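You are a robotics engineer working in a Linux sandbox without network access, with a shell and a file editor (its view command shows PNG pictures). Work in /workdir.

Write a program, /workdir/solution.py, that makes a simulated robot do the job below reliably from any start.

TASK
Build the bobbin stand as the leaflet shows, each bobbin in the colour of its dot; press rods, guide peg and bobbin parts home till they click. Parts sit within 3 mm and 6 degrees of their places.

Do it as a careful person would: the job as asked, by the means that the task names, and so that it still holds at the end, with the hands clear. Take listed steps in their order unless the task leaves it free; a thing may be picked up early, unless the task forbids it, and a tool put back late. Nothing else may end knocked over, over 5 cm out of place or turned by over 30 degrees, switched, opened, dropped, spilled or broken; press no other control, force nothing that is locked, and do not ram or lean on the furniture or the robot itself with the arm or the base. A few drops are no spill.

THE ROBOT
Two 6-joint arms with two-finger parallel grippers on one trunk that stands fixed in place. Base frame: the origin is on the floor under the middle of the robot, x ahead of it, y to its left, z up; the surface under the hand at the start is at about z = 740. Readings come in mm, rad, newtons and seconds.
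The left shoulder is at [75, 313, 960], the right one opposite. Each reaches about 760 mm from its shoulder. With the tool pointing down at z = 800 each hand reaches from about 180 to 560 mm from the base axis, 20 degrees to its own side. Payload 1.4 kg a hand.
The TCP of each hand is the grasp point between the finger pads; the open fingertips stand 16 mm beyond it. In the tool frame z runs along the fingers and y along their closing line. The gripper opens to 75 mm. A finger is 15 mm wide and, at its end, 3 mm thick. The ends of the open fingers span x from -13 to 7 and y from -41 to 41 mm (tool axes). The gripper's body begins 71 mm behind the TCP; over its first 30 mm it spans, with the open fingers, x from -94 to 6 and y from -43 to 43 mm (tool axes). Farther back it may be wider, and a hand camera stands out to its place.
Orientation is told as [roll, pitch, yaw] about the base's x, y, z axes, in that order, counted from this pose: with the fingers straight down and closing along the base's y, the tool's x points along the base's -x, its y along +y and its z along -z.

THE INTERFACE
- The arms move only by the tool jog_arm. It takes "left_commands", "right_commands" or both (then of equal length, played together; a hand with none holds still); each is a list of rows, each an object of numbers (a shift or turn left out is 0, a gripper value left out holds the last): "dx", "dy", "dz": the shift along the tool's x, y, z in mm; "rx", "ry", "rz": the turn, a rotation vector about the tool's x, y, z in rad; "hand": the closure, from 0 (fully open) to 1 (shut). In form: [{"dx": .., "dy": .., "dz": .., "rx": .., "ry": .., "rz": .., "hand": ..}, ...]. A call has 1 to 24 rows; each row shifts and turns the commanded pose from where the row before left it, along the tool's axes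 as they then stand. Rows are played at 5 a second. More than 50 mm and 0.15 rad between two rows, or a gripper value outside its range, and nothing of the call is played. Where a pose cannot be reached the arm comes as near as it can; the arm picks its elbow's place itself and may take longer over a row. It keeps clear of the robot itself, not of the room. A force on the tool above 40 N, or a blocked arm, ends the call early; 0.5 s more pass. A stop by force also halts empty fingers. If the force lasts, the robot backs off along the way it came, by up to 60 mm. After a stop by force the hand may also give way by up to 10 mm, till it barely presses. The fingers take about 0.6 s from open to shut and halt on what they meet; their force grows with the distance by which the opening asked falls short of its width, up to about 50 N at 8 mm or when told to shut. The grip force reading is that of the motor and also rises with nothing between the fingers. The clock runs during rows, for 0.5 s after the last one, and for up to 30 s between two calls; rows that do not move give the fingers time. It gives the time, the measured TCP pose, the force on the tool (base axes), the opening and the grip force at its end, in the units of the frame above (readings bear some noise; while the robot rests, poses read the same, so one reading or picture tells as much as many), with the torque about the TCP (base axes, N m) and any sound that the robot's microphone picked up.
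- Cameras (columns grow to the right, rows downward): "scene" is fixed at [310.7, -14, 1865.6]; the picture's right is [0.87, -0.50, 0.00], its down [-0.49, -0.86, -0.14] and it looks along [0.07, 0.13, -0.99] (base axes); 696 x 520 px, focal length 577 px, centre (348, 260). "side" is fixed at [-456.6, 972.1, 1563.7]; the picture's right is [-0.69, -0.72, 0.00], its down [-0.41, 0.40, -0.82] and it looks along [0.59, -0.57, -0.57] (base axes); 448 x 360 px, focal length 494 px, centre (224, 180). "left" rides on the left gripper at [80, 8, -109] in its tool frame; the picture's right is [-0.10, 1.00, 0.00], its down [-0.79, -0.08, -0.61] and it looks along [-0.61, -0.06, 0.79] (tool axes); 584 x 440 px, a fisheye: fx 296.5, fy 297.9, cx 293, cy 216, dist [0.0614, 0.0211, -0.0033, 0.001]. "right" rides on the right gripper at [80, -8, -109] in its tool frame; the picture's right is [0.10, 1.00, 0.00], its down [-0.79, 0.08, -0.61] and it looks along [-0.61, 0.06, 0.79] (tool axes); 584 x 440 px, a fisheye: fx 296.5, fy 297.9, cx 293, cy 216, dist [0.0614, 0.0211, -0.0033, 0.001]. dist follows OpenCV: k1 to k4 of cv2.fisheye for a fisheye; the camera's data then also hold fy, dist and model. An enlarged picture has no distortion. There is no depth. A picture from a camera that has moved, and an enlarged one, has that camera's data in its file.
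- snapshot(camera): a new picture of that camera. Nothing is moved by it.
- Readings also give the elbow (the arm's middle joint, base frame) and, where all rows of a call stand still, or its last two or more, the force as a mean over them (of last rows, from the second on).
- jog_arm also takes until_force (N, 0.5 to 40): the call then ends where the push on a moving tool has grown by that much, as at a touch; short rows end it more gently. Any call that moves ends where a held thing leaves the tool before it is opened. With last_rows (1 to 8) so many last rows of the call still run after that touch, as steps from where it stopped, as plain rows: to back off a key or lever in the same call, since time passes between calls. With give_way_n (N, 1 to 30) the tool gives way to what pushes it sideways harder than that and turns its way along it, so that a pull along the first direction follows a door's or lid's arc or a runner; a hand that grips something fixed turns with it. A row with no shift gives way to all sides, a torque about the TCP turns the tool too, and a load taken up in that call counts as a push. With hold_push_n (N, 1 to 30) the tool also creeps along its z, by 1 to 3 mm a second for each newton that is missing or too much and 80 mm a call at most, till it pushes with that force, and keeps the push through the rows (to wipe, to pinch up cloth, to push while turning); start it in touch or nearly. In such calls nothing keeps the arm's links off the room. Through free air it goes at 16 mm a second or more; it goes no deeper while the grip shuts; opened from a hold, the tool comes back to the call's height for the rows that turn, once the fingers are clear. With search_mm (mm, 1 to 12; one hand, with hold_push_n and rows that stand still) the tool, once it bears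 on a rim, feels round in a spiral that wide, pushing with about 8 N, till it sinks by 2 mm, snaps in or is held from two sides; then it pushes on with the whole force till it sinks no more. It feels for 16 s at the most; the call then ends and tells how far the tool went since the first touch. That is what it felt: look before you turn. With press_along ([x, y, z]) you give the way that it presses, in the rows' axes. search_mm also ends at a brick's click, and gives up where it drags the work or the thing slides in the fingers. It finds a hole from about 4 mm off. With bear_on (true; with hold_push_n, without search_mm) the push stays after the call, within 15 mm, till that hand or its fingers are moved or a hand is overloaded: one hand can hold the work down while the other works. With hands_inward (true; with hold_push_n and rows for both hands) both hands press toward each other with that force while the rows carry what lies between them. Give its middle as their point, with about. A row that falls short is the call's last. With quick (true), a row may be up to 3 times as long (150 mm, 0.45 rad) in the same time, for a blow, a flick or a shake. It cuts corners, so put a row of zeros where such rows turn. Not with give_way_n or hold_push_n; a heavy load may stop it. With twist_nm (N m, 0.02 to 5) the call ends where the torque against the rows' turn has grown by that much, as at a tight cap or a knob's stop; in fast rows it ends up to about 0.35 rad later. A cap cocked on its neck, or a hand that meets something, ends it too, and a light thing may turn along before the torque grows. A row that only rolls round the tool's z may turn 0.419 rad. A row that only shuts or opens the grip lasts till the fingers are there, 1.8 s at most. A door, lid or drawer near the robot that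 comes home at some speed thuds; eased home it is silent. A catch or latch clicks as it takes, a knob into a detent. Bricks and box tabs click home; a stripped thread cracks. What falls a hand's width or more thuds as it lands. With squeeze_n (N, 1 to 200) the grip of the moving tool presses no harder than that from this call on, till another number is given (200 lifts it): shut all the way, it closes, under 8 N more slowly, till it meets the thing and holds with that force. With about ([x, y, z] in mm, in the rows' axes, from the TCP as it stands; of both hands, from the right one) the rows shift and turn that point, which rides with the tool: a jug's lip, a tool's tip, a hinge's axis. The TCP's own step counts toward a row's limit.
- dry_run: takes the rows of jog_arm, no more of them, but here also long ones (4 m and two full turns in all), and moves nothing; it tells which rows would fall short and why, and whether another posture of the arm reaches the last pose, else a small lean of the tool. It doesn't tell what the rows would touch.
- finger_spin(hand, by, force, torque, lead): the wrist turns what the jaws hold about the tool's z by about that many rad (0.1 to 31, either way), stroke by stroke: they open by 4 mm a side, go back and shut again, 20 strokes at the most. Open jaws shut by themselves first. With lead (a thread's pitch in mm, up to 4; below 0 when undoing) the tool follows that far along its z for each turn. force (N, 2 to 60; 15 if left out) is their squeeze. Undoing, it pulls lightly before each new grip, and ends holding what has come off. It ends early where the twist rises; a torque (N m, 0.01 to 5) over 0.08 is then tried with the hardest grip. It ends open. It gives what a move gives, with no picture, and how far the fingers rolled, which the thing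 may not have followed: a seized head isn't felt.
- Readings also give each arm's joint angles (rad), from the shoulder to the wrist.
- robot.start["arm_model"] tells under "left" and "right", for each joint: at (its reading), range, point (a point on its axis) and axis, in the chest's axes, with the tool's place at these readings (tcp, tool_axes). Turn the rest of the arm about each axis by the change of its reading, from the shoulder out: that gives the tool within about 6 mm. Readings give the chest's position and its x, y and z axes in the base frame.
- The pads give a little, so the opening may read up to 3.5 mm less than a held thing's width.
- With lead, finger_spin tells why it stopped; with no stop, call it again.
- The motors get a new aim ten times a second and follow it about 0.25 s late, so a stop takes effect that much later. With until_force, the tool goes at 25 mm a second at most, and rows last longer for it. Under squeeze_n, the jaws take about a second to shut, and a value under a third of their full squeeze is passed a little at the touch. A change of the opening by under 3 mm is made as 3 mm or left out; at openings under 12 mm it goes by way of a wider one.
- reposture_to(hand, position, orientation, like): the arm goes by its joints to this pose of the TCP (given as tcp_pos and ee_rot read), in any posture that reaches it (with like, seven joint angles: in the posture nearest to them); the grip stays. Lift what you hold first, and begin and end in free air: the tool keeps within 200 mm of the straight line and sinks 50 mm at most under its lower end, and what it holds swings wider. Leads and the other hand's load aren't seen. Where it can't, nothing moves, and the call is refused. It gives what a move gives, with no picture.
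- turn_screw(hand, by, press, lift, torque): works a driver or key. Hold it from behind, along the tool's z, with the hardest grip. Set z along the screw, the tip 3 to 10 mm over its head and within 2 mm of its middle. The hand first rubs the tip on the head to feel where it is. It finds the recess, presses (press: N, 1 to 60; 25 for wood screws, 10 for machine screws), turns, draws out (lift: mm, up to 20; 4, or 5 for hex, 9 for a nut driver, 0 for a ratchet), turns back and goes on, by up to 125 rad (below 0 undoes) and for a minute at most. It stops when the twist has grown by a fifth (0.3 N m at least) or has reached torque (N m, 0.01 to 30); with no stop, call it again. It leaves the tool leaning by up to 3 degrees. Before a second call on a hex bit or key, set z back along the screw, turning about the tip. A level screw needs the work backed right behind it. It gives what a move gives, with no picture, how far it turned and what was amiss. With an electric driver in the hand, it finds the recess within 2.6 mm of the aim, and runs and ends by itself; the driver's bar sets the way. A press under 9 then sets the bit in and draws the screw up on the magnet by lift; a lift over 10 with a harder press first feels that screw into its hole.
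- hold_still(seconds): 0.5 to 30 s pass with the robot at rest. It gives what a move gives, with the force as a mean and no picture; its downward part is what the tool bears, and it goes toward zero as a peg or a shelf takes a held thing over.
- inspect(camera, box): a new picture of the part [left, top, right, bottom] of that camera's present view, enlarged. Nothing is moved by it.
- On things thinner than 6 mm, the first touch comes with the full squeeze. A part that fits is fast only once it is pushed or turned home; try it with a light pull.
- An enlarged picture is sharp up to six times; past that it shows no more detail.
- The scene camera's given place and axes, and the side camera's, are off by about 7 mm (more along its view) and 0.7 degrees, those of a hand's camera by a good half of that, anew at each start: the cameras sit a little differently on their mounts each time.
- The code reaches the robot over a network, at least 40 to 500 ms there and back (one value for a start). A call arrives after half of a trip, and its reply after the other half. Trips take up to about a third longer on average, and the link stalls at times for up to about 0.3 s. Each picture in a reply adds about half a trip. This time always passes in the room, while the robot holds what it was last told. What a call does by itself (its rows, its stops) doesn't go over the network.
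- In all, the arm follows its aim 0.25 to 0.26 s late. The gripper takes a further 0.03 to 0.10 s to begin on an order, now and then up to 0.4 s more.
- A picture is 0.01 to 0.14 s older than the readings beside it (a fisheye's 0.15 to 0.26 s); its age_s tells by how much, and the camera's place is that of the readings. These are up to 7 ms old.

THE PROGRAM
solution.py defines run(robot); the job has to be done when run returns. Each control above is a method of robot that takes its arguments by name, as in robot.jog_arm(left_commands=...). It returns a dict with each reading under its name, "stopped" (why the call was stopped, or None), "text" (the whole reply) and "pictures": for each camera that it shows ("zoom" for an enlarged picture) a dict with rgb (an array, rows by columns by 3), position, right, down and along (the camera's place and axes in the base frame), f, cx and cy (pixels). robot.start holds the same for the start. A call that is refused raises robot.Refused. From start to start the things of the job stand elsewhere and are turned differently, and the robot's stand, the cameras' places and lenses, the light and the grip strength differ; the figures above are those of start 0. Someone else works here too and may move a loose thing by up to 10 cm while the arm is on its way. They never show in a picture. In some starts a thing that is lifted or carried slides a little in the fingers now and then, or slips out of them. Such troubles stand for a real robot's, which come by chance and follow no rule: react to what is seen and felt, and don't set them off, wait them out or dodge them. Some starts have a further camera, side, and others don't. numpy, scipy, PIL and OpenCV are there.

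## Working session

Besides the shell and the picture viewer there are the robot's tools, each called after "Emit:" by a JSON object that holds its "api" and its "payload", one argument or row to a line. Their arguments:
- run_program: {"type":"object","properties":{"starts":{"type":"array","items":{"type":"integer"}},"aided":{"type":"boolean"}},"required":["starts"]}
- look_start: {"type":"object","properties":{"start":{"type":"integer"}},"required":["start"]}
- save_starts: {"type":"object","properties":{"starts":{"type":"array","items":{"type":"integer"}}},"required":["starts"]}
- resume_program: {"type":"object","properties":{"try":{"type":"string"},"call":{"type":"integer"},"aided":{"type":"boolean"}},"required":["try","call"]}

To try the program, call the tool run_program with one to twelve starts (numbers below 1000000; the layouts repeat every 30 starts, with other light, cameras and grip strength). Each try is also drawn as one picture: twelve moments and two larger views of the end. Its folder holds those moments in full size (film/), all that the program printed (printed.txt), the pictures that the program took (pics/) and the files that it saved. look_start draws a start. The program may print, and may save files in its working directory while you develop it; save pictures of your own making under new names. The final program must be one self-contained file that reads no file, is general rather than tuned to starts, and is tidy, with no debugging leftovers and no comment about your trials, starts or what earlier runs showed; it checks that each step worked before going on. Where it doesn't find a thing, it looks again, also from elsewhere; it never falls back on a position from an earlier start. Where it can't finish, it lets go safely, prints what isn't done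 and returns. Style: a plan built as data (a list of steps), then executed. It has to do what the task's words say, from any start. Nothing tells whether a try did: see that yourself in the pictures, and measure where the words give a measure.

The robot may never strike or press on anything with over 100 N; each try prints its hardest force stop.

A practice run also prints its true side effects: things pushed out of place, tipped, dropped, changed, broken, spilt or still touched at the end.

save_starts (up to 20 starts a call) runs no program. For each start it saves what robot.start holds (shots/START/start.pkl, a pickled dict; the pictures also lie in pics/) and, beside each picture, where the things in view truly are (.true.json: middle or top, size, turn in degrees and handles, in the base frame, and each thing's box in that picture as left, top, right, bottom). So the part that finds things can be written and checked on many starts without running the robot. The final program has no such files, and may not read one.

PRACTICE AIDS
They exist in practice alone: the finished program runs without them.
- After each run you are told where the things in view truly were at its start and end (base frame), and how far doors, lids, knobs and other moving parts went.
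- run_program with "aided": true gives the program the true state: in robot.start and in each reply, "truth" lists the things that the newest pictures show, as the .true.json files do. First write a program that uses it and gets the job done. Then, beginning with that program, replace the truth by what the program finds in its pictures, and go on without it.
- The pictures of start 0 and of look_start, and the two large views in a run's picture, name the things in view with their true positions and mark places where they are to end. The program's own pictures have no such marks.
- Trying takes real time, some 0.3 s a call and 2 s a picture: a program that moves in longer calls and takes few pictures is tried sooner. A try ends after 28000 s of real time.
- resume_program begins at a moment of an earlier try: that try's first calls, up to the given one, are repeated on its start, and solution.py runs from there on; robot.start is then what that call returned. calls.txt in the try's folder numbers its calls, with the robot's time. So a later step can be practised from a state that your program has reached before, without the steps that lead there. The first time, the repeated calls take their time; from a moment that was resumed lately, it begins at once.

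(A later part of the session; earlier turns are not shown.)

```bash
cd /workdir && cat src/f_arm.py src/g_find.py
```

```text
# ---------------------------------------------------------------------- arms

UNFIXED = np.eye(4)


class Trouble(Exception):
    """A step did not work out; it may be tried again."""


class Rig:
    """The robot with both arms, whose state follows every reply. The arms keep berth mm more from each other than from things."""

    def __init__(self, robot):
        self.robot, self.clicks, self.berth = robot, 0, 35.0
        self.arms = [Arm(self, name) for name in SIDES]
        self.note(robot.start)

    def note(self, reply):
        for arm in self.arms:
            arm.read(reply)
        self.clicks += any(word in str(reply.get("heard")) for word in ("snap", "click"))
        self.time = reply["time"]
        self.reply = reply  #dev
        if reply.get("heard") or reply.get("stopped"): trace("!!", reply["time"], reply.get("heard"), reply["stopped"])  #dev
        return reply

    def call(self, tool, **arguments):
        try:
            return self.note(getattr(self.robot, tool)(**arguments))
        except self.robot.Refused as refusal:
            raise Trouble(f"{tool} was refused: {refusal}")

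    def lens(self, name):
        view = View(self.robot.start["pictures"][name])
        view.mat = mat_tone(view)
        return view

    def look(self, name, lens, points=None):
        """A new view through the named camera's lens, enlarged on the points if there are any."""
        if points is None:
            picture = self.robot.snapshot(camera=name)["pictures"][name]
        else:
            pixels = lens.project(points)
            half = np.minimum(max(np.ptp(pixels, axis=0).max() / 2 + 12, 50), lens.size / 2)
            middle = np.clip((pixels.min(0) + pixels.max(0)) / 2, half, lens.size - half)
            box = [int(v) for v in (*(middle - half), *(middle + half))]
            picture = self.robot.inspect(camera=name, box=box)["pictures"]["zoom"]
        return View(picture, lens.camera, [arm.body() for arm in self.arms], lens.mat)


class Arm:
    """An arm and its camera. tool is the tool's true pose, with what the last look found amiss (fix) put right."""

    def __init__(self, rig, name):
        self.rig, self.name, self.side = rig, name, SIDES[name]
        self.q, self.way, self.fix, self.astray = None, 0.0, UNFIXED, False
        self.held = self.load = None
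        self.lens = rig.lens(name)
        self.model = ArmModel(self.side, inv(self.told(rig.robot.start)) @ self.lens.camera)

    def told(self, reply):
        turn = Rotation.from_euler("xyz", reply[f"{self.name}_ee_rot"]).as_matrix()
        return pose(turn @ FINGERS_DOWN, reply[f"{self.name}_tcp_pos"])

    def read(self, reply):
        q = joints(self.side, self.told(reply))
        if np.isnan(q).any():
            q = np.delete(reply[f"{self.name}_joint angles"], 2)
        before, self.q, self.width = self.q, q, reply[f"{self.name}_grip_width"]
        self.force = np.array(reply.get(f"{self.name}_mean force", reply[f"{self.name}_ft_force"]))  #dev
        if before is None:
            self.forget_aim()
        else:
            self.way = np.clip(self.way + (q[0] - before[0]) / 0.0015, -1, 1)
            self.update()

    def update(self, fix=None):
        self.fix = self.fix if fix is None else fix
        flex = self.model.sag * STIFFNESS * (self.wish + self.lead - self.q)
        self.tool = self.fix @ self.model.tool(self.q - flex, self.way)

    @property
    def other(self):
        return self.rig.arms[self is self.rig.arms[0]]

    def body(self):
        return Body(gripper_shape(round(self.width)), self.tool)

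    def bulk(self):
        """The arm's links and what the hand holds, as bodies."""
        links = [Body(Shape().hull((axis[:, None] + BALL).reshape(-1, 3)), np.eye(4)) for axis in self.model.links(self.q)]
        return links + ([Body(self.load.shape, self.tool @ self.load.pose)] if self.load else [])

    def points(self, T):
        """Points all over the arm and its load with the tool at T, for the other arm to keep away from."""
        hand = [PALM.skin[::6], fingers(FINGER.skin[::3], self.width)]
        if self.load:
            hand.append(apply(self.load.pose, self.load.shape.skin[::6]))
        links = np.vstack(self.model.links(np.nan_to_num(self.model.rough(T))))
        return np.r_[apply(T, np.vstack(hand)), (links[:, None] + BALL).reshape(-1, 3)]

    def look(self, points=None):
        self.lens.camera = self.tool @ self.model.mount
        return self.rig.look(self.name, self.lens, points)

    def jog(self, rows, **options):
        """Plays rows. After a stop the robot aims at where the tool then is; after falling short, somewhere near."""
        for first in range(0, len(rows), 24):
            reply = self.rig.call("jog_arm", **{f"{self.name}_commands": rows[first:first + 24]}, **options)
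            if any("reach" in key for key in reply):
                trace("SHORT", [(key, reply[key]) for key in reply if "reach" in key], self.tool[:3, 3], self.other.tool[:3, 3], self.q)  #dev
                self.forget_aim()
                self.astray, self.rig.berth = True, min(self.rig.berth + 15, 80)
                raise Trouble(f"the {self.name} arm fell short")
            if reply["stopped"]:
                self.forget_aim()
                break
        return reply

    def forget_aim(self):
        self.aim, self.wish, self.lead, self.trim = forward(self.side, self.q), self.q, np.zeros(6), np.zeros(6)
        self.update()

    def rows(self, postures):
        """Rows through the postures, in which each joint's aim leads by as much as its friction holds it back."""
        rows = []
        for q in np.array(postures) + self.trim:
            self.lead = np.clip(self.lead + 1.5 * (q - self.wish), -FRICTION, FRICTION)
            aim = forward(self.side, q + self.lead)
            rows.append(dict(zip(("dx", "dy", "dz", "rx", "ry", "rz"), untwist(inv(self.aim) @ aim).tolist())))
            self.aim, self.wish = aim, q
        return rows

    def posture(self, T):
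        q = self.model.readings(inv(self.fix) @ T, self.way)
        if leeway(q) < -0.15:
            raise Trouble(f"the {self.name} arm cannot reach there")
        return q

    def follow(self, path, speed=44):
        """Goes from free air through a list of postures, starting and ending gently."""
        if self.astray:
            self.forget_aim()
        self.astray = False
        fine = np.vstack([between(self.side, a, b, speed / 4, speed / 1400) for a, b in zip(path, path[1:])])
        marks, last, self.fix = [0], len(fine) - 1, UNFIXED
        while marks[-1] < last:
            marks.append(marks[-1] + int(np.clip(min(marks[-1] + 2, (last - marks[-1]) / 2), 1, 4)))
        return self.jog(self.rows(fine[marks]) + [{}])

    def straight(self, *tools, step=15, rest=0, **options):
        """Moves the tool along straight lines through the given poses."""
        postures = []
        for A, B in zip((self.fix @ self.model.tool(self.wish - self.trim, self.way), *tools), tools):
            change = untwist(inv(A) @ B)
            count = int(max(norm(change[:3]) / step, norm(change[3:]) / 0.08)) + 1
            postures += [self.posture(blend(A, B, (i + 1) / count)) for i in range(count)]
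        return self.jog(self.rows(postures) + [{}] * rest, **options)

    def settle(self, T, mm, points=np.zeros((1, 3)), tries=6):
        """Goes to the pose T and corrects the aim until points that ride with the tool are in place."""
        for _ in range(tries):
            check(self.straight(T))
            miss = inv(self.tool) @ T
            off = norm(apply(miss, points) - points, axis=1).max()
            trace("settle", deg(untwist(miss)), off)  #dev
            if off < mm and norm(untwist(miss)[3:]) < 0.015 * mm:
                return
            self.trim = np.clip(self.trim + 0.4 * (self.posture(T) - self.q), -0.02, 0.02)
        if off > mm + 3:
            self.trim = np.zeros(6)
            raise Trouble(f"something is in the way of the {self.name} hand")

    def push(self, T, point, *forces):
        """Holds the pose T while a point of the tool exerts one force after another."""
        q, aims = self.posture(T), [self.wish - self.trim]
        for force in np.array(forces) @ T[:3, :3] @ forward(self.side, q)[:3, :3].T:
            strain = push_torques(self.side, q, point, force) * (1 / STIFFNESS + self.model.sag)
            aims += [*between(self.side, aims[-1], q + strain, 8, 0.04)]
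            aims.append(aims[-1])
        return self.jog(self.rows(aims[1:]) + [{}])

    def open(self, width):
        """Sets the fingers to an opening; 0 grips."""
        return self.jog([{"hand": float(np.clip(1 - width / 75, 0, 1))}, {}])


def check(reply):
    if reply["stopped"]:
        raise Trouble(f"a move was stopped: {reply['stopped']}")


# ------------------------------------------------------------ finding things

COLOURS = ("orange", "teal", "purple")
CELL = 2.0
FIELD = np.array([[100.0, -650.0], [900.0, 820.0]])


def ramp(value, low, high):
    return np.clip((value - low) / (high - low), 0, 1)


def tones(view):
    """Logarithmic redness, blueness and brightness of each pixel."""
    r, g, b = np.log(cv2.GaussianBlur(view.rgb, (0, 0), 0.6) + 8).transpose(2, 0, 1)
    return np.dstack([r - g, b - g, np.max([r, g, b], 0)])


def mat_tone(view):
    """The tones of the green table mat, which serve as this picture's white balance."""
    x, y = np.meshgrid(np.arange(260, 620, 5.0), np.arange(-400, 650, 5.0))
    pixels = view.project(np.stack([x, y, 0 * x + TABLE], -1))
    seen = view.sample(tones(view), pixels[view.shows(pixels)])
    seen = seen[seen[:, 2] > np.percentile(seen[:, 2], 70) - 0.6]
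    return np.median(seen[np.argsort(seen[:, 0] + seen[:, 1])[:len(seen) // 3 + 1]], 0)


def materials(view):
    """For each material, how much each pixel looks like it (0 to 1)."""
    red, blue, bright = np.float32(tones(view) - view.mat).transpose(2, 0, 1)
    on_mat = (np.hypot(red, blue) < 0.03) & (np.abs(bright) < 0.5)
    bright = bright - np.median(np.r_[bright[on_mat], np.zeros(3000, np.float32)])
    burnt = ramp(view.rgb, 238, 252).transpose(2, 0, 1)
    hot, yellow = red + 0.3 * burnt[0] - 0.1 * burnt[1], 0.1 * burnt[1] - blue
    grey = np.maximum(ramp(np.hypot(red - 0.09, blue - 0.05), 0.24, 0.14), burnt.min(0))
    wide, narrow = (cv2.getStructuringElement(cv2.MORPH_ELLIPSE, (n, n)) for n in (29, 13))
    streak = cv2.morphologyEx(bright, cv2.MORPH_CLOSE, narrow) - cv2.morphologyEx(bright, cv2.MORPH_OPEN, narrow)
    return {"orange": ramp(hot, 0.28, 0.42) * ramp(blue, -0.05, -0.18),
            "teal": ramp(red, -0.15, -0.35),
            "purple": ramp(blue, 0.18, 0.35) * ramp(red, 0.1, 0.25),
            "beech": ramp(hot + yellow, 0.12, 0.3) * ramp(yellow, 0.02, 0.12) * ramp(red, 0.55, 0.4) * ramp(bright, -0.3, 0.1),
            "walnut": ramp(red, 0.08, 0.2) * ramp(np.abs(blue + 0.05), 0.3, 0.2),
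            "white": grey * ramp(bright, 0.1, 0.6),
            "ivory": grey * ramp(bright, 0.0, 0.3) * ramp(cv2.morphologyEx(bright, cv2.MORPH_TOPHAT, wide), 0.08, 0.25),
            "steel": grey * np.maximum(ramp(streak, 0.08, 0.25), ramp(red, 0.1, 0.16)),
            "lit": ramp(bright, -0.75, -0.55)}


def unhidden(view, bodies):
    """A mask of the pixels that none of the bodies covers."""
    mask = np.ones(view.rgb.shape[:2], np.float32)
    for body in bodies:
        for _, corners in body.shape.pieces:
            corners = apply(body.pose, corners)
            if apply(inv(view.camera), corners)[:, 2].min() > 10:
                cv2.fillConvexPoly(mask, cv2.convexHull(view.project(corners).astype(np.int32)), 0)
    return mask


class Survey:
    """Maps of the table from above, one for each material and height, merged from several views."""

    def __init__(self, views, covers=()):
        self.views, self.sources, self.maps = views, [], {}
        for view in views:
            looks = materials(view)
            looks["lit"] *= unhidden(view, (*view.hands, *covers))
            self.sources.append((view, looks))
        self.grid = np.stack(np.meshgrid(*(np.arange(*span, CELL) for span in FIELD.T), indexing="ij"), -1)

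    def map(self, material, height):
        if (material, height) not in self.maps:
            points = np.dstack([self.grid, np.full(self.grid.shape[:2], height)])
            total, weight = 0.0, 0.02
            for view, looks in self.sources:
                pixels, rays = view.project(points), points - view.camera[:3, 3]
                lit, value = view.sample(np.dstack([looks["lit"], looks[material]]), pixels).transpose(2, 0, 1)
                distance = norm(rays, axis=-1)
                share = lit * view.shows(pixels) * np.minimum(view.focal[0] / distance, 1) * (rays[..., 2] / distance) ** 4
                total, weight = total + share * value, weight + share
            self.maps[material, height] = np.pad(np.float32(total / weight), 150)
        return self.maps[material, height]

    def search(self, template, yaws, region=FIELD, count=3, own=None):
        """The best places (score, x, y, yaw) of a template: rows of material (None: own), height, points, weight."""
        (x0, y0), (x1, y1) = ((np.clip(region, *FIELD) - FIELD[0]) / CELL).astype(int)
        scores = np.zeros((len(yaws), x1 - x0, y1 - y0), np.float32)
        for score, yaw in zip(scores, yaws):
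            for material, height, points, weight in template:
                image = self.map(material or own, height)
                steps = np.rint(points @ rot(UP * yaw)[:2, :2].T / CELL).astype(int) + 150
                score += sum(image[x0 + i:x1 + i, y0 + j:y1 + j] for i, j in steps) * (weight / len(points))
        best, found = scores.max(0), []
        for _ in range(count):
            i, j = np.unravel_index(best.argmax(), best.shape)
            found.append((float(best[i, j]), *self.grid[x0 + i, y0 + j], yaws[scores[:, i, j].argmax()]))
            cv2.circle(best, (int(j), int(i)), 12, -9, -1)
        return found


def ring(radius, at=(0, 0), n=16):
    return circle(0, radius, n)[0][:, :2] + at[:2]


def patch(x, y, nx, ny, at=(0, 0)):
    return np.array(list(itertools.product(np.linspace(-x, x, nx), np.linspace(-y, y, ny)))) + at


def border(x, y, nx, ny, at=(0, 0)):
    return np.r_[patch(x, y, nx, 2, at), patch(x, y, 2, ny + 2, at)[np.arange(2 * ny + 4) % (ny + 2) % (ny + 1) > 0]]


def degrees(*span):
    return np.radians(np.arange(*span))


PLANK_TEMPLATE = [("walnut", PLANK_TOP, border(128, 53, 10, 4), 0.5), ("walnut", PLANK_TOP, border(147, 72, 10, 4), -0.5)]
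PLANK_TEMPLATE += [(colour, PLANK_TOP, ring(radius, dot, 6), weight) for colour, dot in zip(COLOURS, DOTS)
                   for radius, weight in ((4, 0.2), (16, -0.2))]
RIM_TEMPLATE = [("beech", 750.0, border(127.5, 167.5, 14, 16), 1.3), ("beech", 750.0, border(141, 181, 7, 8), -1)]
RACK_TEMPLATE = [("beech", 768.0, patch(86, 8, 12, 2, (0, 120)), 0.4)] + [(*row[:3], row[3] * 0.6) for row in RIM_TEMPLATE]
LEAFLET_TEMPLATE = [("white", TABLE + up * 0.866, patch(0, 200, 1, 12, (up / 2, 0)), weight)
                    for up, weight in ((8, 0.6), (60, 0.4))] + [("white", TABLE, patch(0, 200, 1, 12, (-15, 0)), -1)]


def fit(views, body, covers):
    """Aligns a body with the three views that show it best."""
    counts = [len(visible_edges(view, body, covers)[0]) for view in views]
    best = [copy.copy(views[i]) for i in np.argsort(counts)[::-1][:3]]
    align(best[:1], [body, *covers], reaches=(12, 5), search=True)
    align(best, [body, *covers], [([view], spread(1.0, 0.25)) for view in best[1:]], reaches=(7, 3, 2))
    return body.match
```

```bash
cd /workdir && cat src/h_plan.py src/hh_lies.py
```

```text
# ------------------------------------------------------- grasps and stances

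ROD_TOP = 130.0
BACK_OFF, HOVER = 50.0, 30.0
Grasp = namedtuple("Grasp", "pose width merit")
Stance = namedtuple("Stance", "score tool opening")
Move = namedtuple("Move", "score arm grasp pick place target home")


class Kind:
    """A sort of part: its shape, how it may be held, and the turns that leave it unchanged.

    lift is how far it has to rise straight up from where it lies.
    """

    def __init__(self, name, shape, grasps, spins=36, two_ended=False, lift=16):
        self.name, self.shape, self.lift = name, shape, lift
        self.height = shape.corners[:, 2].max()
        self.middle = UP * self.height / 2
        self.grasps = [g for g in grasps if PALM.gap(apply(g.pose, shape.skin), 9) > 5]
        turns = [flat(0, 0, 0, a) for a in np.arange(spins) * 2 * np.pi / spins]
        flipped = [pose(rot(EX * np.pi), 2 * self.middle) @ T for T in turns if two_ended]
        self.turns = np.array(turns + flipped)


def grasp(tilt, contact, at, width, merit):
    """The upright part's point at is held at the pads' point contact, the tool leaning by tilt degrees."""
    upright = pose(tool_pose((0, 0, 0), 0, np.radians(tilt))[:3, :3].T, contact)
    return Grasp(upright @ shift(*-np.asarray(at, float)), width, merit)


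def end_grasps(length, contact, merit):
    """Grasps of a lying part between its two ends."""
    return [Grasp(pose(rot(EX * a), contact) @ shift(0, 0, -length / 2), length, merit) for a in (np.pi / 2, -np.pi / 2)]


def tip_drop(tilt, contact):
    """How far the fingertips reach below the contact point of a tool that leans by tilt degrees."""
    down = np.sin(np.radians(tilt)) * EX + np.cos(np.radians(tilt)) * UP
    return ((FINGER.corners - contact) @ down).max()


def boss_grasps(width):
    """Grasps of the boss on top of a disc, with the fingertips just above the disc."""
    contacts = [(tilt, np.array([3.5 if tilt > 25 else 1.0, 0, 13])) for tilt in (-35, -25, -15, 0, 15, 25, 35, 42, 49, 55, 62)]
    return [grasp(tilt, c, UP * (19 + tip_drop(tilt, c)), width, -(tilt / 70) ** 2) for tilt, c in contacts]


TILTS = (-60, -50, -40, -25, -10, 10, 25, 35, 45, 55, 62, 70)
CROSSWISE = (-120, -105, -90, -75, 80, 90, 105, 120, 130, 140)
ROD_GRASPS = [grasp(t, (0, 0, 4), UP * h, 8, -h / 150 - ((t - 35) / 60) ** 2) for t in TILTS for h in (60, 80, 105, 130)]
ROD_GRASPS += [grasp(t, (x, 0, 13.5), UP * h, 8, -2) for h in (74, 110)
               for t, x in ((62, -3), (70, -3), (90, 1), (-75, 5), (-60, 5), (-50, 5))]
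CORE_GRASPS = [grasp(t, (0, 0, 6), UP * h, 33, -((t - 20) / 90) ** 2 - h / 100) for t in TILTS for h in (35, 48)]
CORE_GRASPS += [grasp(t, (0, 0, z), UP * h, 33, -1 - (z + h) / 50) for t in (-75, 80, 90) for z in (6, 11) for h in (35, 56)]
CORE_GRASPS += end_grasps(70, (0, 0, 4), -3)[:1]
PEG_GRASPS = [grasp(t, c, UP * (h + tip_drop(t, c)), 18, merit) for t in TILTS for h, merit in ((16, 0), (44, -1))
              for c in [np.array([-4.0, 0, 8] if t > 0 else [1.0, 0, 11])]]
PEG_GRASPS += [grasp(t, (1 + 2 * (t > 110), 0, z), UP * h, 18, merit - (z - 11) / 4)
               for t in CROSSWISE for z in (11, 13.5) for h, merit in ((21, 0), (54, -1))]
PEG_GRASPS += end_grasps(61, (1, 0, 10), -1.5) + end_grasps(61, (3, 0, 12), -2)
RAIL_GRASPS = [grasp(t, (1, 0, 8), (x, 0, 3 + tip_drop(t, (1, 0, 8))), 22, -(x / 70) ** 2 - (t / 70) ** 2)
               for t in (-35, -20, 0, 15, 30, 45, 55) for x in range(-88, 89, 22)]

PEG_KIND = Kind("guide peg", PEG, PEG_GRASPS)
ROD_KIND = Kind("rod", ROD, ROD_GRASPS, two_ended=True, lift=40)
WHORL_KIND = Kind("whorl", WHORL, boss_grasps(15.6))
CORE_KIND = Kind("core", CORE, CORE_GRASPS, two_ended=True)
END_KIND = Kind("end", END, boss_grasps(24.4), lift=22)
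RAIL_KIND = Kind("rail", RAIL, RAIL_GRASPS, spins=2)


class Planner:
    """Finds how a part gets from where it lies to its seat, by way of a resting place if need be."""

    def __init__(self, clutter, kind, holds, support, flops):
        self.clutter, self.kind, self.holds, self.support, self.flops = clutter, kind, holds, support, flops

    def stance(self, arm, hold, at, rise):
        """The best way for an arm to hold a part that stands at the pose at and has to rise by rise, or None."""
        tools = at @ self.kind.turns @ inv(hold.pose)
        lean = np.abs(tools[:, 2, 1])
        lowest = (tools[:, 2, :3] @ fingers(FINGER.corners, hold.width).T).min(1) + tools[:, 2, 3]
        tools = tools[(lean < 0.6) & (lowest > self.clutter.floor)]
        if not len(tools):
            return None
        lifts = np.linspace(0, rise, int(rise / 25) + 2)
        paths = np.stack([shift(0, 0, up) @ tools for up in lifts] + [tools @ shift(0, 0, -BACK_OFF * k) for k in (0.5, 1)], 1)
        postures = arm.model.rough(paths)
        room = leeway(postures).min(1)
        wring = np.nan_to_num((postures[:, 0, 4] - np.pi / 2) ** 2 + 0.3 * postures[:, 0, 5] ** 2)
        hopes = 6 * np.minimum(room - 0.35, 0) - 0.3 * wring - 8 * tools[:, 2, 1] ** 2
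        for flop in self.flops:
            hopes -= 1.5 * np.exp(-(((tools - flop) / (0.5, 0.5, 0.5, 40)) ** 2).sum((1, 2)))
        best = None
        for i in sorted(np.flatnonzero(room > 0.06), key=lambda i: -hopes[i]):
            for spare, cost in ((24, 0), (14, 0.3), (8, 0.8)):
                if best and hopes[i] - cost <= best.score:
                    break
                slack, opening = 6.0, min(hold.width + spare, 75)
                for k, T in enumerate(paths[i]):
                    if slack > 0:
                        slack = self.clutter.slack(arm.model, T, hold.width if 0 < k < len(lifts) else opening, enough=slack, graze=9)
                score = hopes[i] - cost - 1.5 * (1 - slack / 6) ** 2
                if slack > 0 and (not best or score > best.score):
                    best = Stance(score, tools[i], opening)
        return best

    def stances(self, at, rise=None, among=None):
        """The stance for each of the holds that has one with the part at a pose."""
        lowest = apply(at, self.kind.shape.corners)[:, 2].min()
        self.clutter.floor = min(self.support(*apply(at, self.kind.middle)[:2]), TRAY, lowest)
        found = {i: self.stance(*self.holds[i], at, rise or self.kind.lift) for i in (range(len(self.holds)) if among is None else among)}
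        return {i: s for i, s in found.items() if s}

    def ease(self, stances):
        return max((s.score + self.holds[i][1].merit for i, s in stances.items()), default=-np.inf)

    def move(self, picks, places, target, home):
        moves = [Move(self.holds[i][1].merit + picks[i].score + places[i].score, *self.holds[i], picks[i], places[i], target, home)
                 for i in picks.keys() & places.keys()]
        return max(moves, key=lambda m: m.score, default=None)

    def direct(self, picks, target, rise=None):
        return self.move(picks, self.stances(target, rise, picks), target, rise is not None)

    def by_rest(self, picks, seat, rise, rests):
        """The move to the best resting place, scored with the move from there to the seat, or None."""
        places, best = self.stances(seat, rise), None
        if not (picks and places):
            return None
        ideal = self.ease(picks) + self.ease(places)
        for count, rest in enumerate(rests):
            if best and best.score > ideal - 0.5 - count / 10:
                break
            first = self.direct(picks, rest)
            second = first and self.direct(places, rest)
            if second and (not best or first.score + second.score > best.score):
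                best = first._replace(score=first.score + second.score)
        return best

    def first_move(self, picks, seat, rise, rests):
        """The first move on the best way to the seat, or None."""
        move = self.direct(picks, seat, rise)
        if move and move.score > -4.5:
            return move
        detour = self.by_rest(picks, seat, rise, rests)
        return detour if not move or detour and detour.score - 1 > move.score else move


def viewpoints(arm, target, distances, elevations, count=4000):
    """Tool poses within easy reach whose camera looks past the fingers at the target."""
    low, high = np.transpose([distances, np.radians(elevations), (-np.pi, np.pi), (0.08, 0.36), (-0.35, 0.35)])
    distance, elevation, azimuth, above, aside = np.random.default_rng(0).uniform(low, high, (count, 5)).T
    sight = np.c_[np.cos(elevation) * np.cos(azimuth), np.cos(elevation) * np.sin(azimuth), -np.sin(elevation)]
    angles = np.c_[azimuth + aside, elevation + above - np.pi / 2]
    tools = np.tile(np.eye(4), (count, 1, 1))
    tools[:, :3, :3] = Rotation.from_euler("ZY", angles).as_matrix() @ FINGERS_DOWN
    tools[:, :3, 3] = target - sight * distance[:, None] - tools[:, :3, :3] @ arm.model.mount[:3, 3]
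    return tools[leeway(arm.model.rough(tools)) > 0.2]


def parking(arm):
    """Tool poses on an arm's own side, the handiest first."""
    spots = itertools.product((310, 230), (310, 390, 470), (1010, 1100, 1190), (0, 0.6, 1.2), (0.45, 1.0))
    tools = np.array([tool_pose((x, y * arm.side, z), yaw * arm.side, tilt) for x, y, z, yaw, tilt in spots])
    postures = arm.model.rough(tools)
    order = np.argsort(norm(postures - postures[0], axis=1))
    return tools[order][leeway(postures[order]) > 0.15]


def in_sight(arm, T, points, bodies=()):
    """Which of the points the hand's camera sees with the tool at T."""
    camera = T @ arm.model.mount
    seen = arm.lens.shows(arm.lens.project(points, camera), 15)
    for body in (Body(gripper_shape(round(arm.width)), T), *bodies):
        if seen.any():
            seen &= ~body.hides(camera[:3, 3], points, 1.0)
    return seen


# ------------------------------------------------------ how loose parts rest

Lie = namedtuple("Lie", "pose yaws template")
ON_SIDE = pose(rot(EY * np.pi / 2))
HUB, DISC_FACE, AROUND_DISC = ring(8.5, n=8), ring(24), ring(37)
LIES = {
    WHORL_KIND: [Lie(np.eye(4), [0], [(None, 762, DISC_FACE, 1), (None, 762, AROUND_DISC, -0.8), ("white", 774, HUB, -0.7)])],
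    END_KIND: [Lie(np.eye(4), [0], [(None, 762, DISC_FACE, 0.6), (None, 762, AROUND_DISC, -0.8), ("white", 774, HUB, 0.5)])],
    CORE_KIND: [Lie(np.eye(4), [0], [(None, 805, ring(12.5), 1), (None, 805, ring(26), -1)]),
                Lie(shift(-35, 0, 16.5) @ ON_SIDE, degrees(0, 180, 7.5),
                    [(None, 762, np.r_[patch(22, 11, 5, 3), patch(31, 6, 2, 2)], 1), (None, 762, border(41, 23, 6, 3), -1)])],
    PEG_KIND: [Lie(shift(-30, 0, 9) @ ON_SIDE, degrees(0, 360, 10),
                   [("ivory", 756, np.r_[patch(4, 5, 2, 2, (-11, 0)), patch(3, 5, 2, 2, (23, 0)), patch(6, 2, 3, 2, (6, 0))], 1),
                    ("ivory", 756, border(31, 15, 7, 2, (5, 0)), -1)])],
    RAIL_KIND: [Lie(np.eye(4), degrees(0, 180, 2), [("beech", 762, patch(101, 7, 14, 2), 1), ("beech", 762, patch(95, 20, 10, 2), -0.6),
                                                    ("beech", 762, patch(113, 5, 2, 2), -0.4)])],
    ROD_KIND: [Lie(shift(-74, 0, 4) @ ON_SIDE, degrees(0, 180, 2), [("steel", 748, patch(70, 1.5, 14, 2), 1),
                                                                    ("steel", 748, border(84, 12, 10, 1), -1)])]}
```

```bash
cd /workdir && cat src/i_bench.py
```

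```text
# ----------------------------------------------------------------- the bench

Tray = namedtuple("Tray", "shape template middle wall kinds")
TRAYS = {"left": Tray(DISC_TRAY, RIM_TEMPLATE, (415, 405), 290, (WHORL_KIND, END_KIND)),
         "right": Tray(CORE_TRAY, RACK_TEMPLATE, (390, -290), 245, (PEG_KIND, ROD_KIND, CORE_KIND, RAIL_KIND))}
PLANK_FEATURES = np.array([*ROD_HOLES, *DOTS, PEG_HOLE, *(PLANK.corners[PLANK.corners[:, 2] == 0])])
ON_TABLE = spread((6, 6, 0.1), (0.02, 0.02, 3))
ABOVE_ALL = 905.0
PEG_BODY = 37.0


class Part(Body):
    """A part to be fitted. While it is lost, its pose is the last one known, if any."""

    def __init__(self, kind, colour, at=None):
        super().__init__(kind.shape, at, pivot=kind.middle)
        self.kind, self.colour, self.lost, self.seated, self.views = kind, colour, at is None, False, []

    def __str__(self):
        return f"{self.colour or ''} {self.kind.name}".strip()

    @property
    def middle(self):
        return apply(self.pose, self.kind.middle)


def around(points, reach):
    points = np.atleast_2d(points)[:, :2]
    return np.array([points.min(0) - reach, points.max(0) + reach])


def still(bodies):
    """Copies of bodies that only hide things."""
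    return [Body(b.shape, b.pose) for b in bodies]


class Bench:
    """What is known of the table, and the moves and looks that keep it known. flops are poses of a tool that did not work."""

    def __init__(self, rig, parts):
        self.rig, self.arms, self.parts, self.scene = rig, rig.arms, parts, rig.lens("scene")
        self.plank, self.fixtures, self.flops = None, {"stand": Body(STAND, np.eye(4))}, []
        left, right = (arm.tool[1, 3] for arm in self.arms)
        self.walls = {"right": min(-425, right - 70), "left": max(600, left + 70)}

    def standing(self, *without):
        """All things on the table but the given ones and those in a hand."""
        without = [None, *without, *(arm.held for arm in self.arms)]
        return [b for b in (self.plank, *self.fixtures.values(), *self.parts) if b not in without and b.pose is not None]

    def built(self):
        return [part for part in self.parts if part.seated]

    def loose(self):
        return [part for part in self.parts if not part.seated and all(part is not arm.held for arm in self.arms)]

    def clutter(self, *without, beside=None, passes=()):
        """All but the given things, beside an arm that stays where it is or passes some poses."""
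        points = np.vstack([apply(b.pose, b.shape.skin) for b in self.standing(*without)])
        floor = TRAY if TRAYS.keys() <= self.fixtures.keys() else ABOVE_ALL
        other = np.vstack([beside.points(T) for T in (beside.tool, *passes)]) if beside else []
        return Clutter(points, sorted(self.walls.values()), floor, other, self.rig.berth)

    def support(self, x, y):
        """The height of the surface at a spot."""
        tops = [(self.plank, (135, 60), PLANK_TOP)] + [(self.fixtures.get(name), (130, 170), TRAY) for name in TRAYS]
        return next((z for body, size, z in tops if body and (np.abs(apply(inv(body.pose), (x, y, z))[:2]) < size).all()), TABLE)

    def rests(self, part, clear_of=None):
        """Poses in which a part could be set down, on free spots that are handy for both arms."""
        points = self.clutter(part).points
        spots = patch(150, 400, 16, 41, (450, 50))
        spots = spots[spots[:, 1] > self.walls["right"] + 120]
        room = cdist(spots, points[points[:, 2] < 950, :2]).min(1)
        effort = np.max([norm(spots - column(side)[:2], axis=1) for side in SIDES.values()], 0) - 3 * np.minimum(room, 80)
        effort[room < 30] = np.inf
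        if clear_of:
            effort[norm(spots - clear_of.middle[:2], axis=1) < 170] = np.inf
        for _ in range(12):
            if np.isinf(effort).all():
                return
            x, y = spots[effort.argmin()]
            effort[norm(spots - (x, y), axis=1) < 70] = np.inf
            for lie in LIES[part.kind]:
                for yaw in lie.yaws[::len(lie.yaws) // 9 + 1]:
                    at = flat(x, y, self.support(x, y), yaw) @ lie.pose
                    if part.shape.gap(apply(inv(at), points), 12) >= 12:
                        yield at

    def planner(self, part, absent=(), holder=None):
        """A planner for all holds of a part, or for the one that a holder has on it."""
        holds = [(holder, Grasp(holder.load.pose, holder.width + 1, 0))] if holder else itertools.product(self.arms, part.kind.grasps)
        return Planner(self.clutter(part, *absent), part.kind, list(holds), self.support, self.flops)

    def blockers(self, part):
        """A small set of loose parts without which a part could be taken."""
        near = [p for p in self.loose() if p is not part and not p.lost and norm(p.middle - part.middle) < 220]
        near.sort(key=lambda p: -norm(p.middle[:2] - part.middle[:2]))

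        def ease(absent):
            planner = self.planner(part, absent)
            return planner.ease(planner.stances(part.pose))

        enough = ease(near) - 2.5
        for other in list(near):
            if ease([p for p in near if p is not other]) > enough:
                near.remove(other)
        return near[::-1] if np.isfinite(enough) else []

    # Moving about

    def way_to(self, arm, T, margin, berth=np.inf):
        clutter = self.clutter(beside=arm.other)
        clutter.berth = min(clutter.berth, berth)
        return clutter.route(arm.model, arm.q, arm.posture(T), arm.width, arm.load, margin)

    def make_room(self, arm, *tools):
        """Parks the other arm if it is near one of the tool's poses."""
        points, enough = arm.other.points(arm.other.tool), self.rig.berth + 10
        for T in tools:
            links = arm.model.links(np.nan_to_num(arm.model.rough(T)))[1]
            if room_around(points, T, links, arm.width, arm.load, enough) < enough - 1:
                return self.park(arm.other, *tools)

    def travel(self, arm, T, make_way=True):
        """Takes the tool through free air to the pose T."""
        if make_way:
            self.make_room(arm, T)
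        for margin, berth in ((20, np.inf), (12, np.inf), (12, 25), (6, 25), (6, 10)):
            path = self.way_to(arm, T, margin, berth)
            if path:
                return check(arm.follow(path))
            if make_way:
                self.park(arm.other, T)
        raise Trouble(f"there is no free way for the {arm.name} arm")

    def park(self, arm, *passes):
        """Takes an arm to its own side, clear of the other and of the poses that this will pass."""
        clutter = self.clutter(beside=arm.other, passes=passes)
        for T in parking(arm):
            if clutter.slack(arm.model, T, arm.width, arm.load, 20) >= 19.9:
                if norm(arm.tool[:3, 3] - T[:3, 3]) > 25:
                    self.travel(arm, T, make_way=False)
                return
        raise Trouble(f"the {arm.name} arm cannot get out of the way")

    def overlook(self, arm, spots):
        """Pictures of spots on the table, each from as steeply above as the arm can get."""
        views = []
        for x, y in spots:
            target, clutter = np.array([x, y, TRAY]), self.clutter(beside=arm.other)
            clutter.floor = ABOVE_ALL
            tools = viewpoints(arm, target, (260, 400), (40, 90), 2000)
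            sight = target - (tools @ arm.model.mount)[:, :3, 3]
            effort = np.abs(arm.model.rough(tools) - arm.q).max(1)
            for T in tools[np.argsort(norm(sight[:, :2], axis=1) + 0.5 * norm(sight, axis=1) + 40 * effort)]:
                if clutter.slack(arm.model, T, arm.width, enough=20) >= 20:
                    self.travel(arm, T)
                    views.append(arm.look())
                    break
        return views

    def watch(self, arm, points, passes):
        """Puts the hand where it sees the points beside the other hand, which is at the first of the poses it passes."""
        holder, middle = arm.other, points.mean(0)
        tools = np.r_[[arm.tool], viewpoints(arm, middle, (170, 420), (10, 55), 12000)]
        sight = middle - (tools @ arm.model.mount)[:, :3, 3]
        hopes = 2 * np.abs(unit(sight[:, :2]) @ unit(holder.tool[:2, 1])) - norm(sight, axis=1) / 300 - np.abs(unit(sight)[:, 2])
        hopes[0] += 0.4
        clutter = self.clutter(beside=holder, passes=passes)
        covers = [Body(gripper_shape(round(holder.width)), passes[0]), *self.standing()]
        features, good = apply(self.plank.pose, PLANK_FEATURES), []
        for i in np.argsort(-np.nan_to_num(hopes, nan=-9)):
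            if len(good) >= 60 or len(good) >= 4 and sorted(good)[-4][0] > hopes[i]:
                break
            if clutter.slack(arm.model, tools[i], arm.width, enough=20) >= (20 if i else 12):
                hidden = 1 - in_sight(arm, tools[i], points, covers).mean()
                good.append((hopes[i] - 3 * hidden - 0.1 * max(8 - in_sight(arm, tools[i], features).sum(), 0), i))
        for hope, i in sorted(good, reverse=True)[:6]:
            trace("watch", hope, i, tools[i][:3, 3])  #dev
            path = i and self.way_to(arm, tools[i], 14)
            if path:
                check(arm.follow(path))
            if path or i == 0:
                return

    # The plank, and the arms' errors

    def align_plank(self, view, near, latitude=ON_TABLE, covers=()):
        """The plank with its edges laid on those in a view, starting from the pose near."""
        plank = Body(PLANK, near, latitude)
        built = [Body(p.shape, near @ inv(self.plank.pose) @ p.pose) for p in self.built()]
        align([view], [plank, *built, *covers], reaches=(14, 5, 3, 2), search=True)
        trace("plank", plank.match, plank.seen)  #dev
        return plank

    def spot_plank(self, view, region, latitude=ON_TABLE):
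        """The plank as a view shows it somewhere in the region, or None."""
        hits = Survey([view]).search(PLANK_TEMPLATE, degrees(0, 360, 4), region)
        found = [(score, self.align_plank(view, flat(x, y, PLANK_TOP, yaw), latitude))
                 for score, x, y, yaw in hits if score >= hits[0][0] - 0.15]
        score, plank = max(found, key=lambda hit: hit[0] + hit[1].match)
        trace("  spotted", score, plank.match, plank.seen)  #dev
        return plank if plank.seen > 60 and plank.match > (0.6 if score > 0.55 else 0.72) else None

    def find_plank(self):
        """Looks for the plank from above, moving the arms aside if it is not seen in its place; tells whether it has moved."""
        nearest_first = sorted(self.arms, key=lambda arm: abs(arm.tool[1, 3]))
        for arm in (None, *nearest_first):
            if arm:
                self.park(arm)
            view = self.rig.look("scene", self.scene)
            plank = self.plank and self.align_plank(view, self.plank.pose, covers=sum((a.bulk() for a in self.arms), []))
            if plank and plank.match > 0.65 and plank.seen > 90:
                break
        else:
            plank = self.spot_plank(view, [(180, -280), (700, 380)])
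        if not plank:
            raise Trouble("the plank is not to be seen")
        self.plank = self.plank or Body(PLANK, plank.pose)
        move = plank.pose @ inv(self.plank.pose)
        features = apply(self.plank.pose, PLANK_FEATURES)
        trace("  plank moved by", norm(apply(move, features) - features, axis=1).max())  #dev
        if norm(apply(move, features) - features, axis=1).max() < 4:
            return False
        for body in (self.plank, *self.built()):
            body.pose = move @ body.pose
        return True

    def find_leaflet(self):
        x0, y0 = self.plank.pose[:2, 3]
        survey = Survey([self.rig.look("scene", self.scene)])
        score, x, y, yaw = survey.search(LEAFLET_TEMPLATE, degrees(-24, 25, 3), [(x0 + 140, -250), (900, 400)], 1)[0]
        self.fixtures["leaflet"] = Body(LEAFLET, flat(x - 5, y, TABLE, yaw) if score > 0.5 else shift(x0 + 165, y0, TABLE))

    def fit_mount(self, arm):
        """Finds how the camera sits on the hand from the fingers' edges in its picture; tells how well."""
        view = arm.look()
        fingers, view.riders = Body(finger_outline(arm.width), arm.tool, spread(3, 0.5)), []
        align([view], [fingers], reaches=(20, 6, 3, 2), search=True)
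        trace("mount", arm.name, fingers.match, deg(untwist(inv(arm.tool) @ fingers.pose)))  #dev
        return fingers.match, inv(fingers.pose) @ view.camera

    def calibrate(self, arm, count=8):
        """Learns the arm's errors by looking at the plank from unlike postures."""
        self.park(arm.other)
        self.find_plank()
        arm.model.looks, mounts = [], []
        features = apply(self.plank.pose, PLANK_FEATURES)
        tools = viewpoints(arm, self.plank.pose[:3, 3], (240, 400), (25, 88))
        postures = arm.model.rough(tools) * (1.5, 1.5, 1.5, 1, 1, 0.7)
        novelty = 99 - np.abs(tools[:, 2, 3] - 1000) / 100
        clutter = self.clutter(beside=arm.other)
        while len(arm.model.looks) < count:
            i = novelty.argmax()
            if novelty[i] <= 0 or len(mounts) > len(arm.model.looks) + 4:
                raise Trouble(f"the {arm.name} hand cannot make out the plank")
            novelty[i] = 0
            if in_sight(arm, tools[i], features).sum() < 9 or clutter.slack(arm.model, tools[i], 75, enough=25) < 25:
                continue
            novelty = np.minimum(novelty, norm(postures - postures[i], axis=1))
            self.travel(arm, tools[i])
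            mounts.append(self.fit_mount(arm))
            arm.model.mount = max(mounts, key=lambda m: m[0])[1]
            view = arm.look()
            seen = self.spot_plank(view, around(self.plank.pose[:3, 3], 70), spread(8, 3))
            if seen:
                arm.model.learn(arm.q, arm.way, view.camera, seen)
                misfit = arm.model.solve(self.plank.pose)
                trace("calibrate", arm.name, deg(untwist(inv(self.plank.pose) @ seen.pose)), misfit)  #dev
                arm.update()
        if self.find_plank():
            raise Trouble("the plank has moved")
        self.fixtures["stand"].pose = shift(*np.mean([a.model.values[:2] for a in self.arms if a.model.looks], 0), 0)

    # The trays and the loose parts

    def survey(self, arm, spots=(), sought=(), guesses=()):
        """Finds the tray on an arm's side with its parts, and looks for the sought parts at further spots too."""
        tray, yaws = TRAYS[arm.name], degrees(0, 360, 2)
        covers = [b for b in (self.fixtures["stand"], self.fixtures["leaflet"], self.plank)]
        self.park(arm.other)
        arm.open(75)
        views = self.overlook(arm, [*spots, tray.middle])
        _, x, y, _ = Survey(views, covers).search(tray.template, yaws, around(tray.middle, 170), 1)[0]
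        views += self.overlook(arm, np.add([(-100, 100), (-100, -100), (80, -100), (80, 100)], (x, y)))
        score, x, y, yaw = Survey(views, covers).search(tray.template, yaws, around(tray.middle, 220), 1)[0]
        found = Body(tray.shape, flat(x, y, TABLE, yaw), spread((4, 4, 0.5), (0.1, 0.1, 1.5)))
        fit(views, found, covers)
        trace("tray", score, found.match, x, y, np.degrees(yaw))  #dev
        if score < 0.4 or found.match < 0.5:
            raise Trouble(f"the {arm.name} tray is not to be seen")
        if arm.name not in self.fixtures:
            self.walls[arm.name] = arm.side * max(arm.side * y + tray.wall, 420)
        self.fixtures[arm.name] = Body(tray.shape, found.pose)
        region = around([(x - 130, y - 130), (x + 130, y + 130), *spots], 170)
        if tray.shape is CORE_TRAY:
            guesses = [*guesses, *(Part(ROD_KIND, None, found.pose @ shift(*hole)) for hole in RACK_HOLES)]
        parts = [p for p in self.loose() if p in sought or p.kind in tray.kinds
                 and (p.lost or ((p.middle[:2] > region[0]) & (p.middle[:2] < region[1])).all())]
        self.recognise(views, region, parts, guesses)
        for part in parts:
            if part.kind is PEG_KIND and not part.lost:
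                self.examine(arm, part)

    def recognise(self, views, region, parts, guesses):
        """Gives each of the parts the best place in the region at which its colours and edges show."""
        covers = still([*self.fixtures.values(), *self.built()])
        survey, scored = Survey(views, covers), [(1.0, guess) for guess in guesses]
        for kind, colour in dict.fromkeys((p.kind, p.colour) for p in parts):
            for lie in LIES[kind]:
                for score, x, y, yaw in survey.search(lie.template, lie.yaws, region, 3, colour):
                    turns = (0, np.pi) if kind is PEG_KIND else (0,)
                    scored += [(score, Part(kind, colour, flat(x, y, self.support(x, y), yaw + turn) @ lie.pose))
                               for turn in turns if score > 0.5]
        for _, guess in scored:
            guess.spread = spread((4, 4, 3), 10 if guess.kind is PEG_KIND else 2 if guess.kind is ROD_KIND else 5)
            fit(views, guess, covers)
        for part in parts:
            part.lost = True
        for score, guess in sorted(scored, key=lambda s: -s[0] - s[1].match):
            part = next((p for p in parts if p.lost and str(p) == str(guess)), None)
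            taken = any(norm(p.middle - guess.middle) < 22 for p in self.parts if not p.lost)
            trace("  guess", str(guess), score, guess.match, guess.middle, "taken" if taken else "" if part else "spare")  #dev
            if part and not taken and guess.match > 0.45:
                part.pose, part.lost, part.views = guess.pose, False, []
        show("survey", views, [*(Body(p.shape, p.pose, 1) for p in parts if not p.lost), *covers])  #dev

    def hunt(self, part, guesses):
        """Looks for a lost part near where it last was, then all over the table."""
        near = next(t.middle for t in TRAYS.values() if part.kind in t.kinds) if part.pose is None else part.middle[:2]
        arms = sorted(self.arms, key=lambda arm: norm(near - column(arm.side)[:2]))
        rounds = [(arms[0], ring(70, near, 3))]
        rounds += [(arm, patch(150, 230, 3, 3, (400, 220 * arm.side))) for arm in arms]
        for arm, spots in rounds:
            self.survey(arm, spots, [part], copy.deepcopy(guesses))
            if not part.lost:
                return
        raise Trouble(f"the {part} is not to be found")

    def examine(self, arm, peg):
        """Tells from a close look from above which end of the lying peg is which."""
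        views = self.overlook(arm, [peg.middle[:2]])
        views += [arm.look(peg.middle + patch(45, 45, 2, 2) @ np.eye(2, 3)) for _ in views]
        reverse = shift(0, 0, 2 * PEG_BODY) @ pose(rot(EX * np.pi))
        probes = [Body(PEG, peg.pose @ turn, spread(4, 8), peg.kind.middle) for turn in (np.eye(4), reverse)]
        for probe, view in itertools.product(probes, views):
            align([view], [probe, *still(self.standing(peg))], reaches=(16, 6, 3), search=True)
        best = max(probes, key=lambda probe: probe.match)
        trace("examine", *(p.match for p in probes), deg(untwist(inv(peg.pose) @ best.pose)))  #dev
        show("examine", views[1:], [best])  #dev
        peg.pose, peg.lost = best.pose, best.match < 0.45

    def sharpen(self, arm, part, mm, turn):
        """Corrects the pose of a part from an enlarged picture."""
        view = arm.look(apply(part.pose, part.shape.corners))
        probe = Body(part.shape, part.pose, spread(mm, turn), part.kind.middle)
        bodies, older = [probe, *still(self.standing(part))], part.views[-2:]
        align([view], bodies, reaches=(24, 8, 3), search=True)
        match = probe.match
        align([view, *older], bodies, [([v], spread(0.8, 0.2)) for v in older], reaches=(8, 3, 2))
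        trace("sharpen", str(part), match, probe.match, probe.seen, deg(untwist(inv(part.pose) @ probe.pose)))  #dev
        show("sharpen", [view], bodies)  #dev
        if match < 0.4:
            raise Trouble(f"the {part} is not where it was")
        part.pose = probe.pose
        part.views.append(view)

    def look_round(self, arm, part):
        """Finds a part again from nearby, and makes sure that the loose parts around it have stayed in place."""
        view = arm.look()
        probe = Body(part.shape, part.pose, spread((6, 6, 2.5), 6), part.kind.middle)
        align([view], [probe, *still(self.standing(part))], reaches=(24, 8, 3), search=True)
        trace("round", probe.match, probe.seen, probe.pose[:3, 3] - part.pose[:3, 3])  #dev
        part.pose = probe.pose
        for other in self.loose():
            if other is not part and not other.lost and norm(other.middle - part.middle) < 180:
                probe = Body(other.shape, other.pose, spread(3, 2), other.kind.middle)
                align([view], [probe, *still(self.standing(other))], reaches=(12, 4, 2), search=True)
                trace("  neighbour", str(other), probe.match, probe.seen)  #dev
                if probe.seen > 40 and probe.match < 0.3:
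                    other.lost = True
                    raise Trouble(f"the {other} is not where it was")

    def measure(self, part, at, focus):
        """Aligns both hands' cameras with the stand, and a part that is near the pose at with both."""
        groups = {arm: [arm.look(), arm.look(focus)] for arm in self.arms}
        stand = [Body(b.shape, b.pose, FIXED) for b in (self.plank, *self.built())]
        probe = Body(part.shape, at, None, part.kind.middle)
        for arm, group in groups.items():
            told, latitude = group[0].camera, spread(2.5, 0.5) if arm.fix is UNFIXED else spread(1, 0.25)
            align(group[:1], [*stand, probe], [(group, latitude)], reaches=(14 if arm.fix is UNFIXED else 6, 4), search=True)
            change = untwist(inv(told) @ group[0].camera)
            if change @ np.linalg.solve(latitude, change) > 20:
                trace("  implausible", arm.name, deg(change))  #dev
                group[0].camera = group[1].camera = told
            if arm.held:
                probe.pose = group[0].camera @ inv(told) @ at
        probe.spread, views = spread(1.5, 2), sum(groups.values(), [])
        align(views, [*stand, probe], [(group, spread(0.7, 0.15)) for group in groups.values()], reaches=(16, 6, 3, 2), search=True)
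        trace("measure", probe.match, probe.seen, stand[0].match, stand[0].seen, *(deg(untwist(inv(a.tool) @ g[0].camera @ inv(a.model.mount))).round(1) for a, g in groups.items()))  #dev
        show("measure", views, [*stand, probe])  #dev
        found = sum(b.match * b.seen for b in stand) > 0.35 * sum(b.seen for b in stand)
        for arm, group in groups.items():
            arm.update(group[0].camera @ inv(arm.tool @ arm.model.mount) @ arm.fix if found and probe.match > 0.45 else UNFIXED)
        if not found:
            raise Trouble("the stand is not where it was")
        return probe
```

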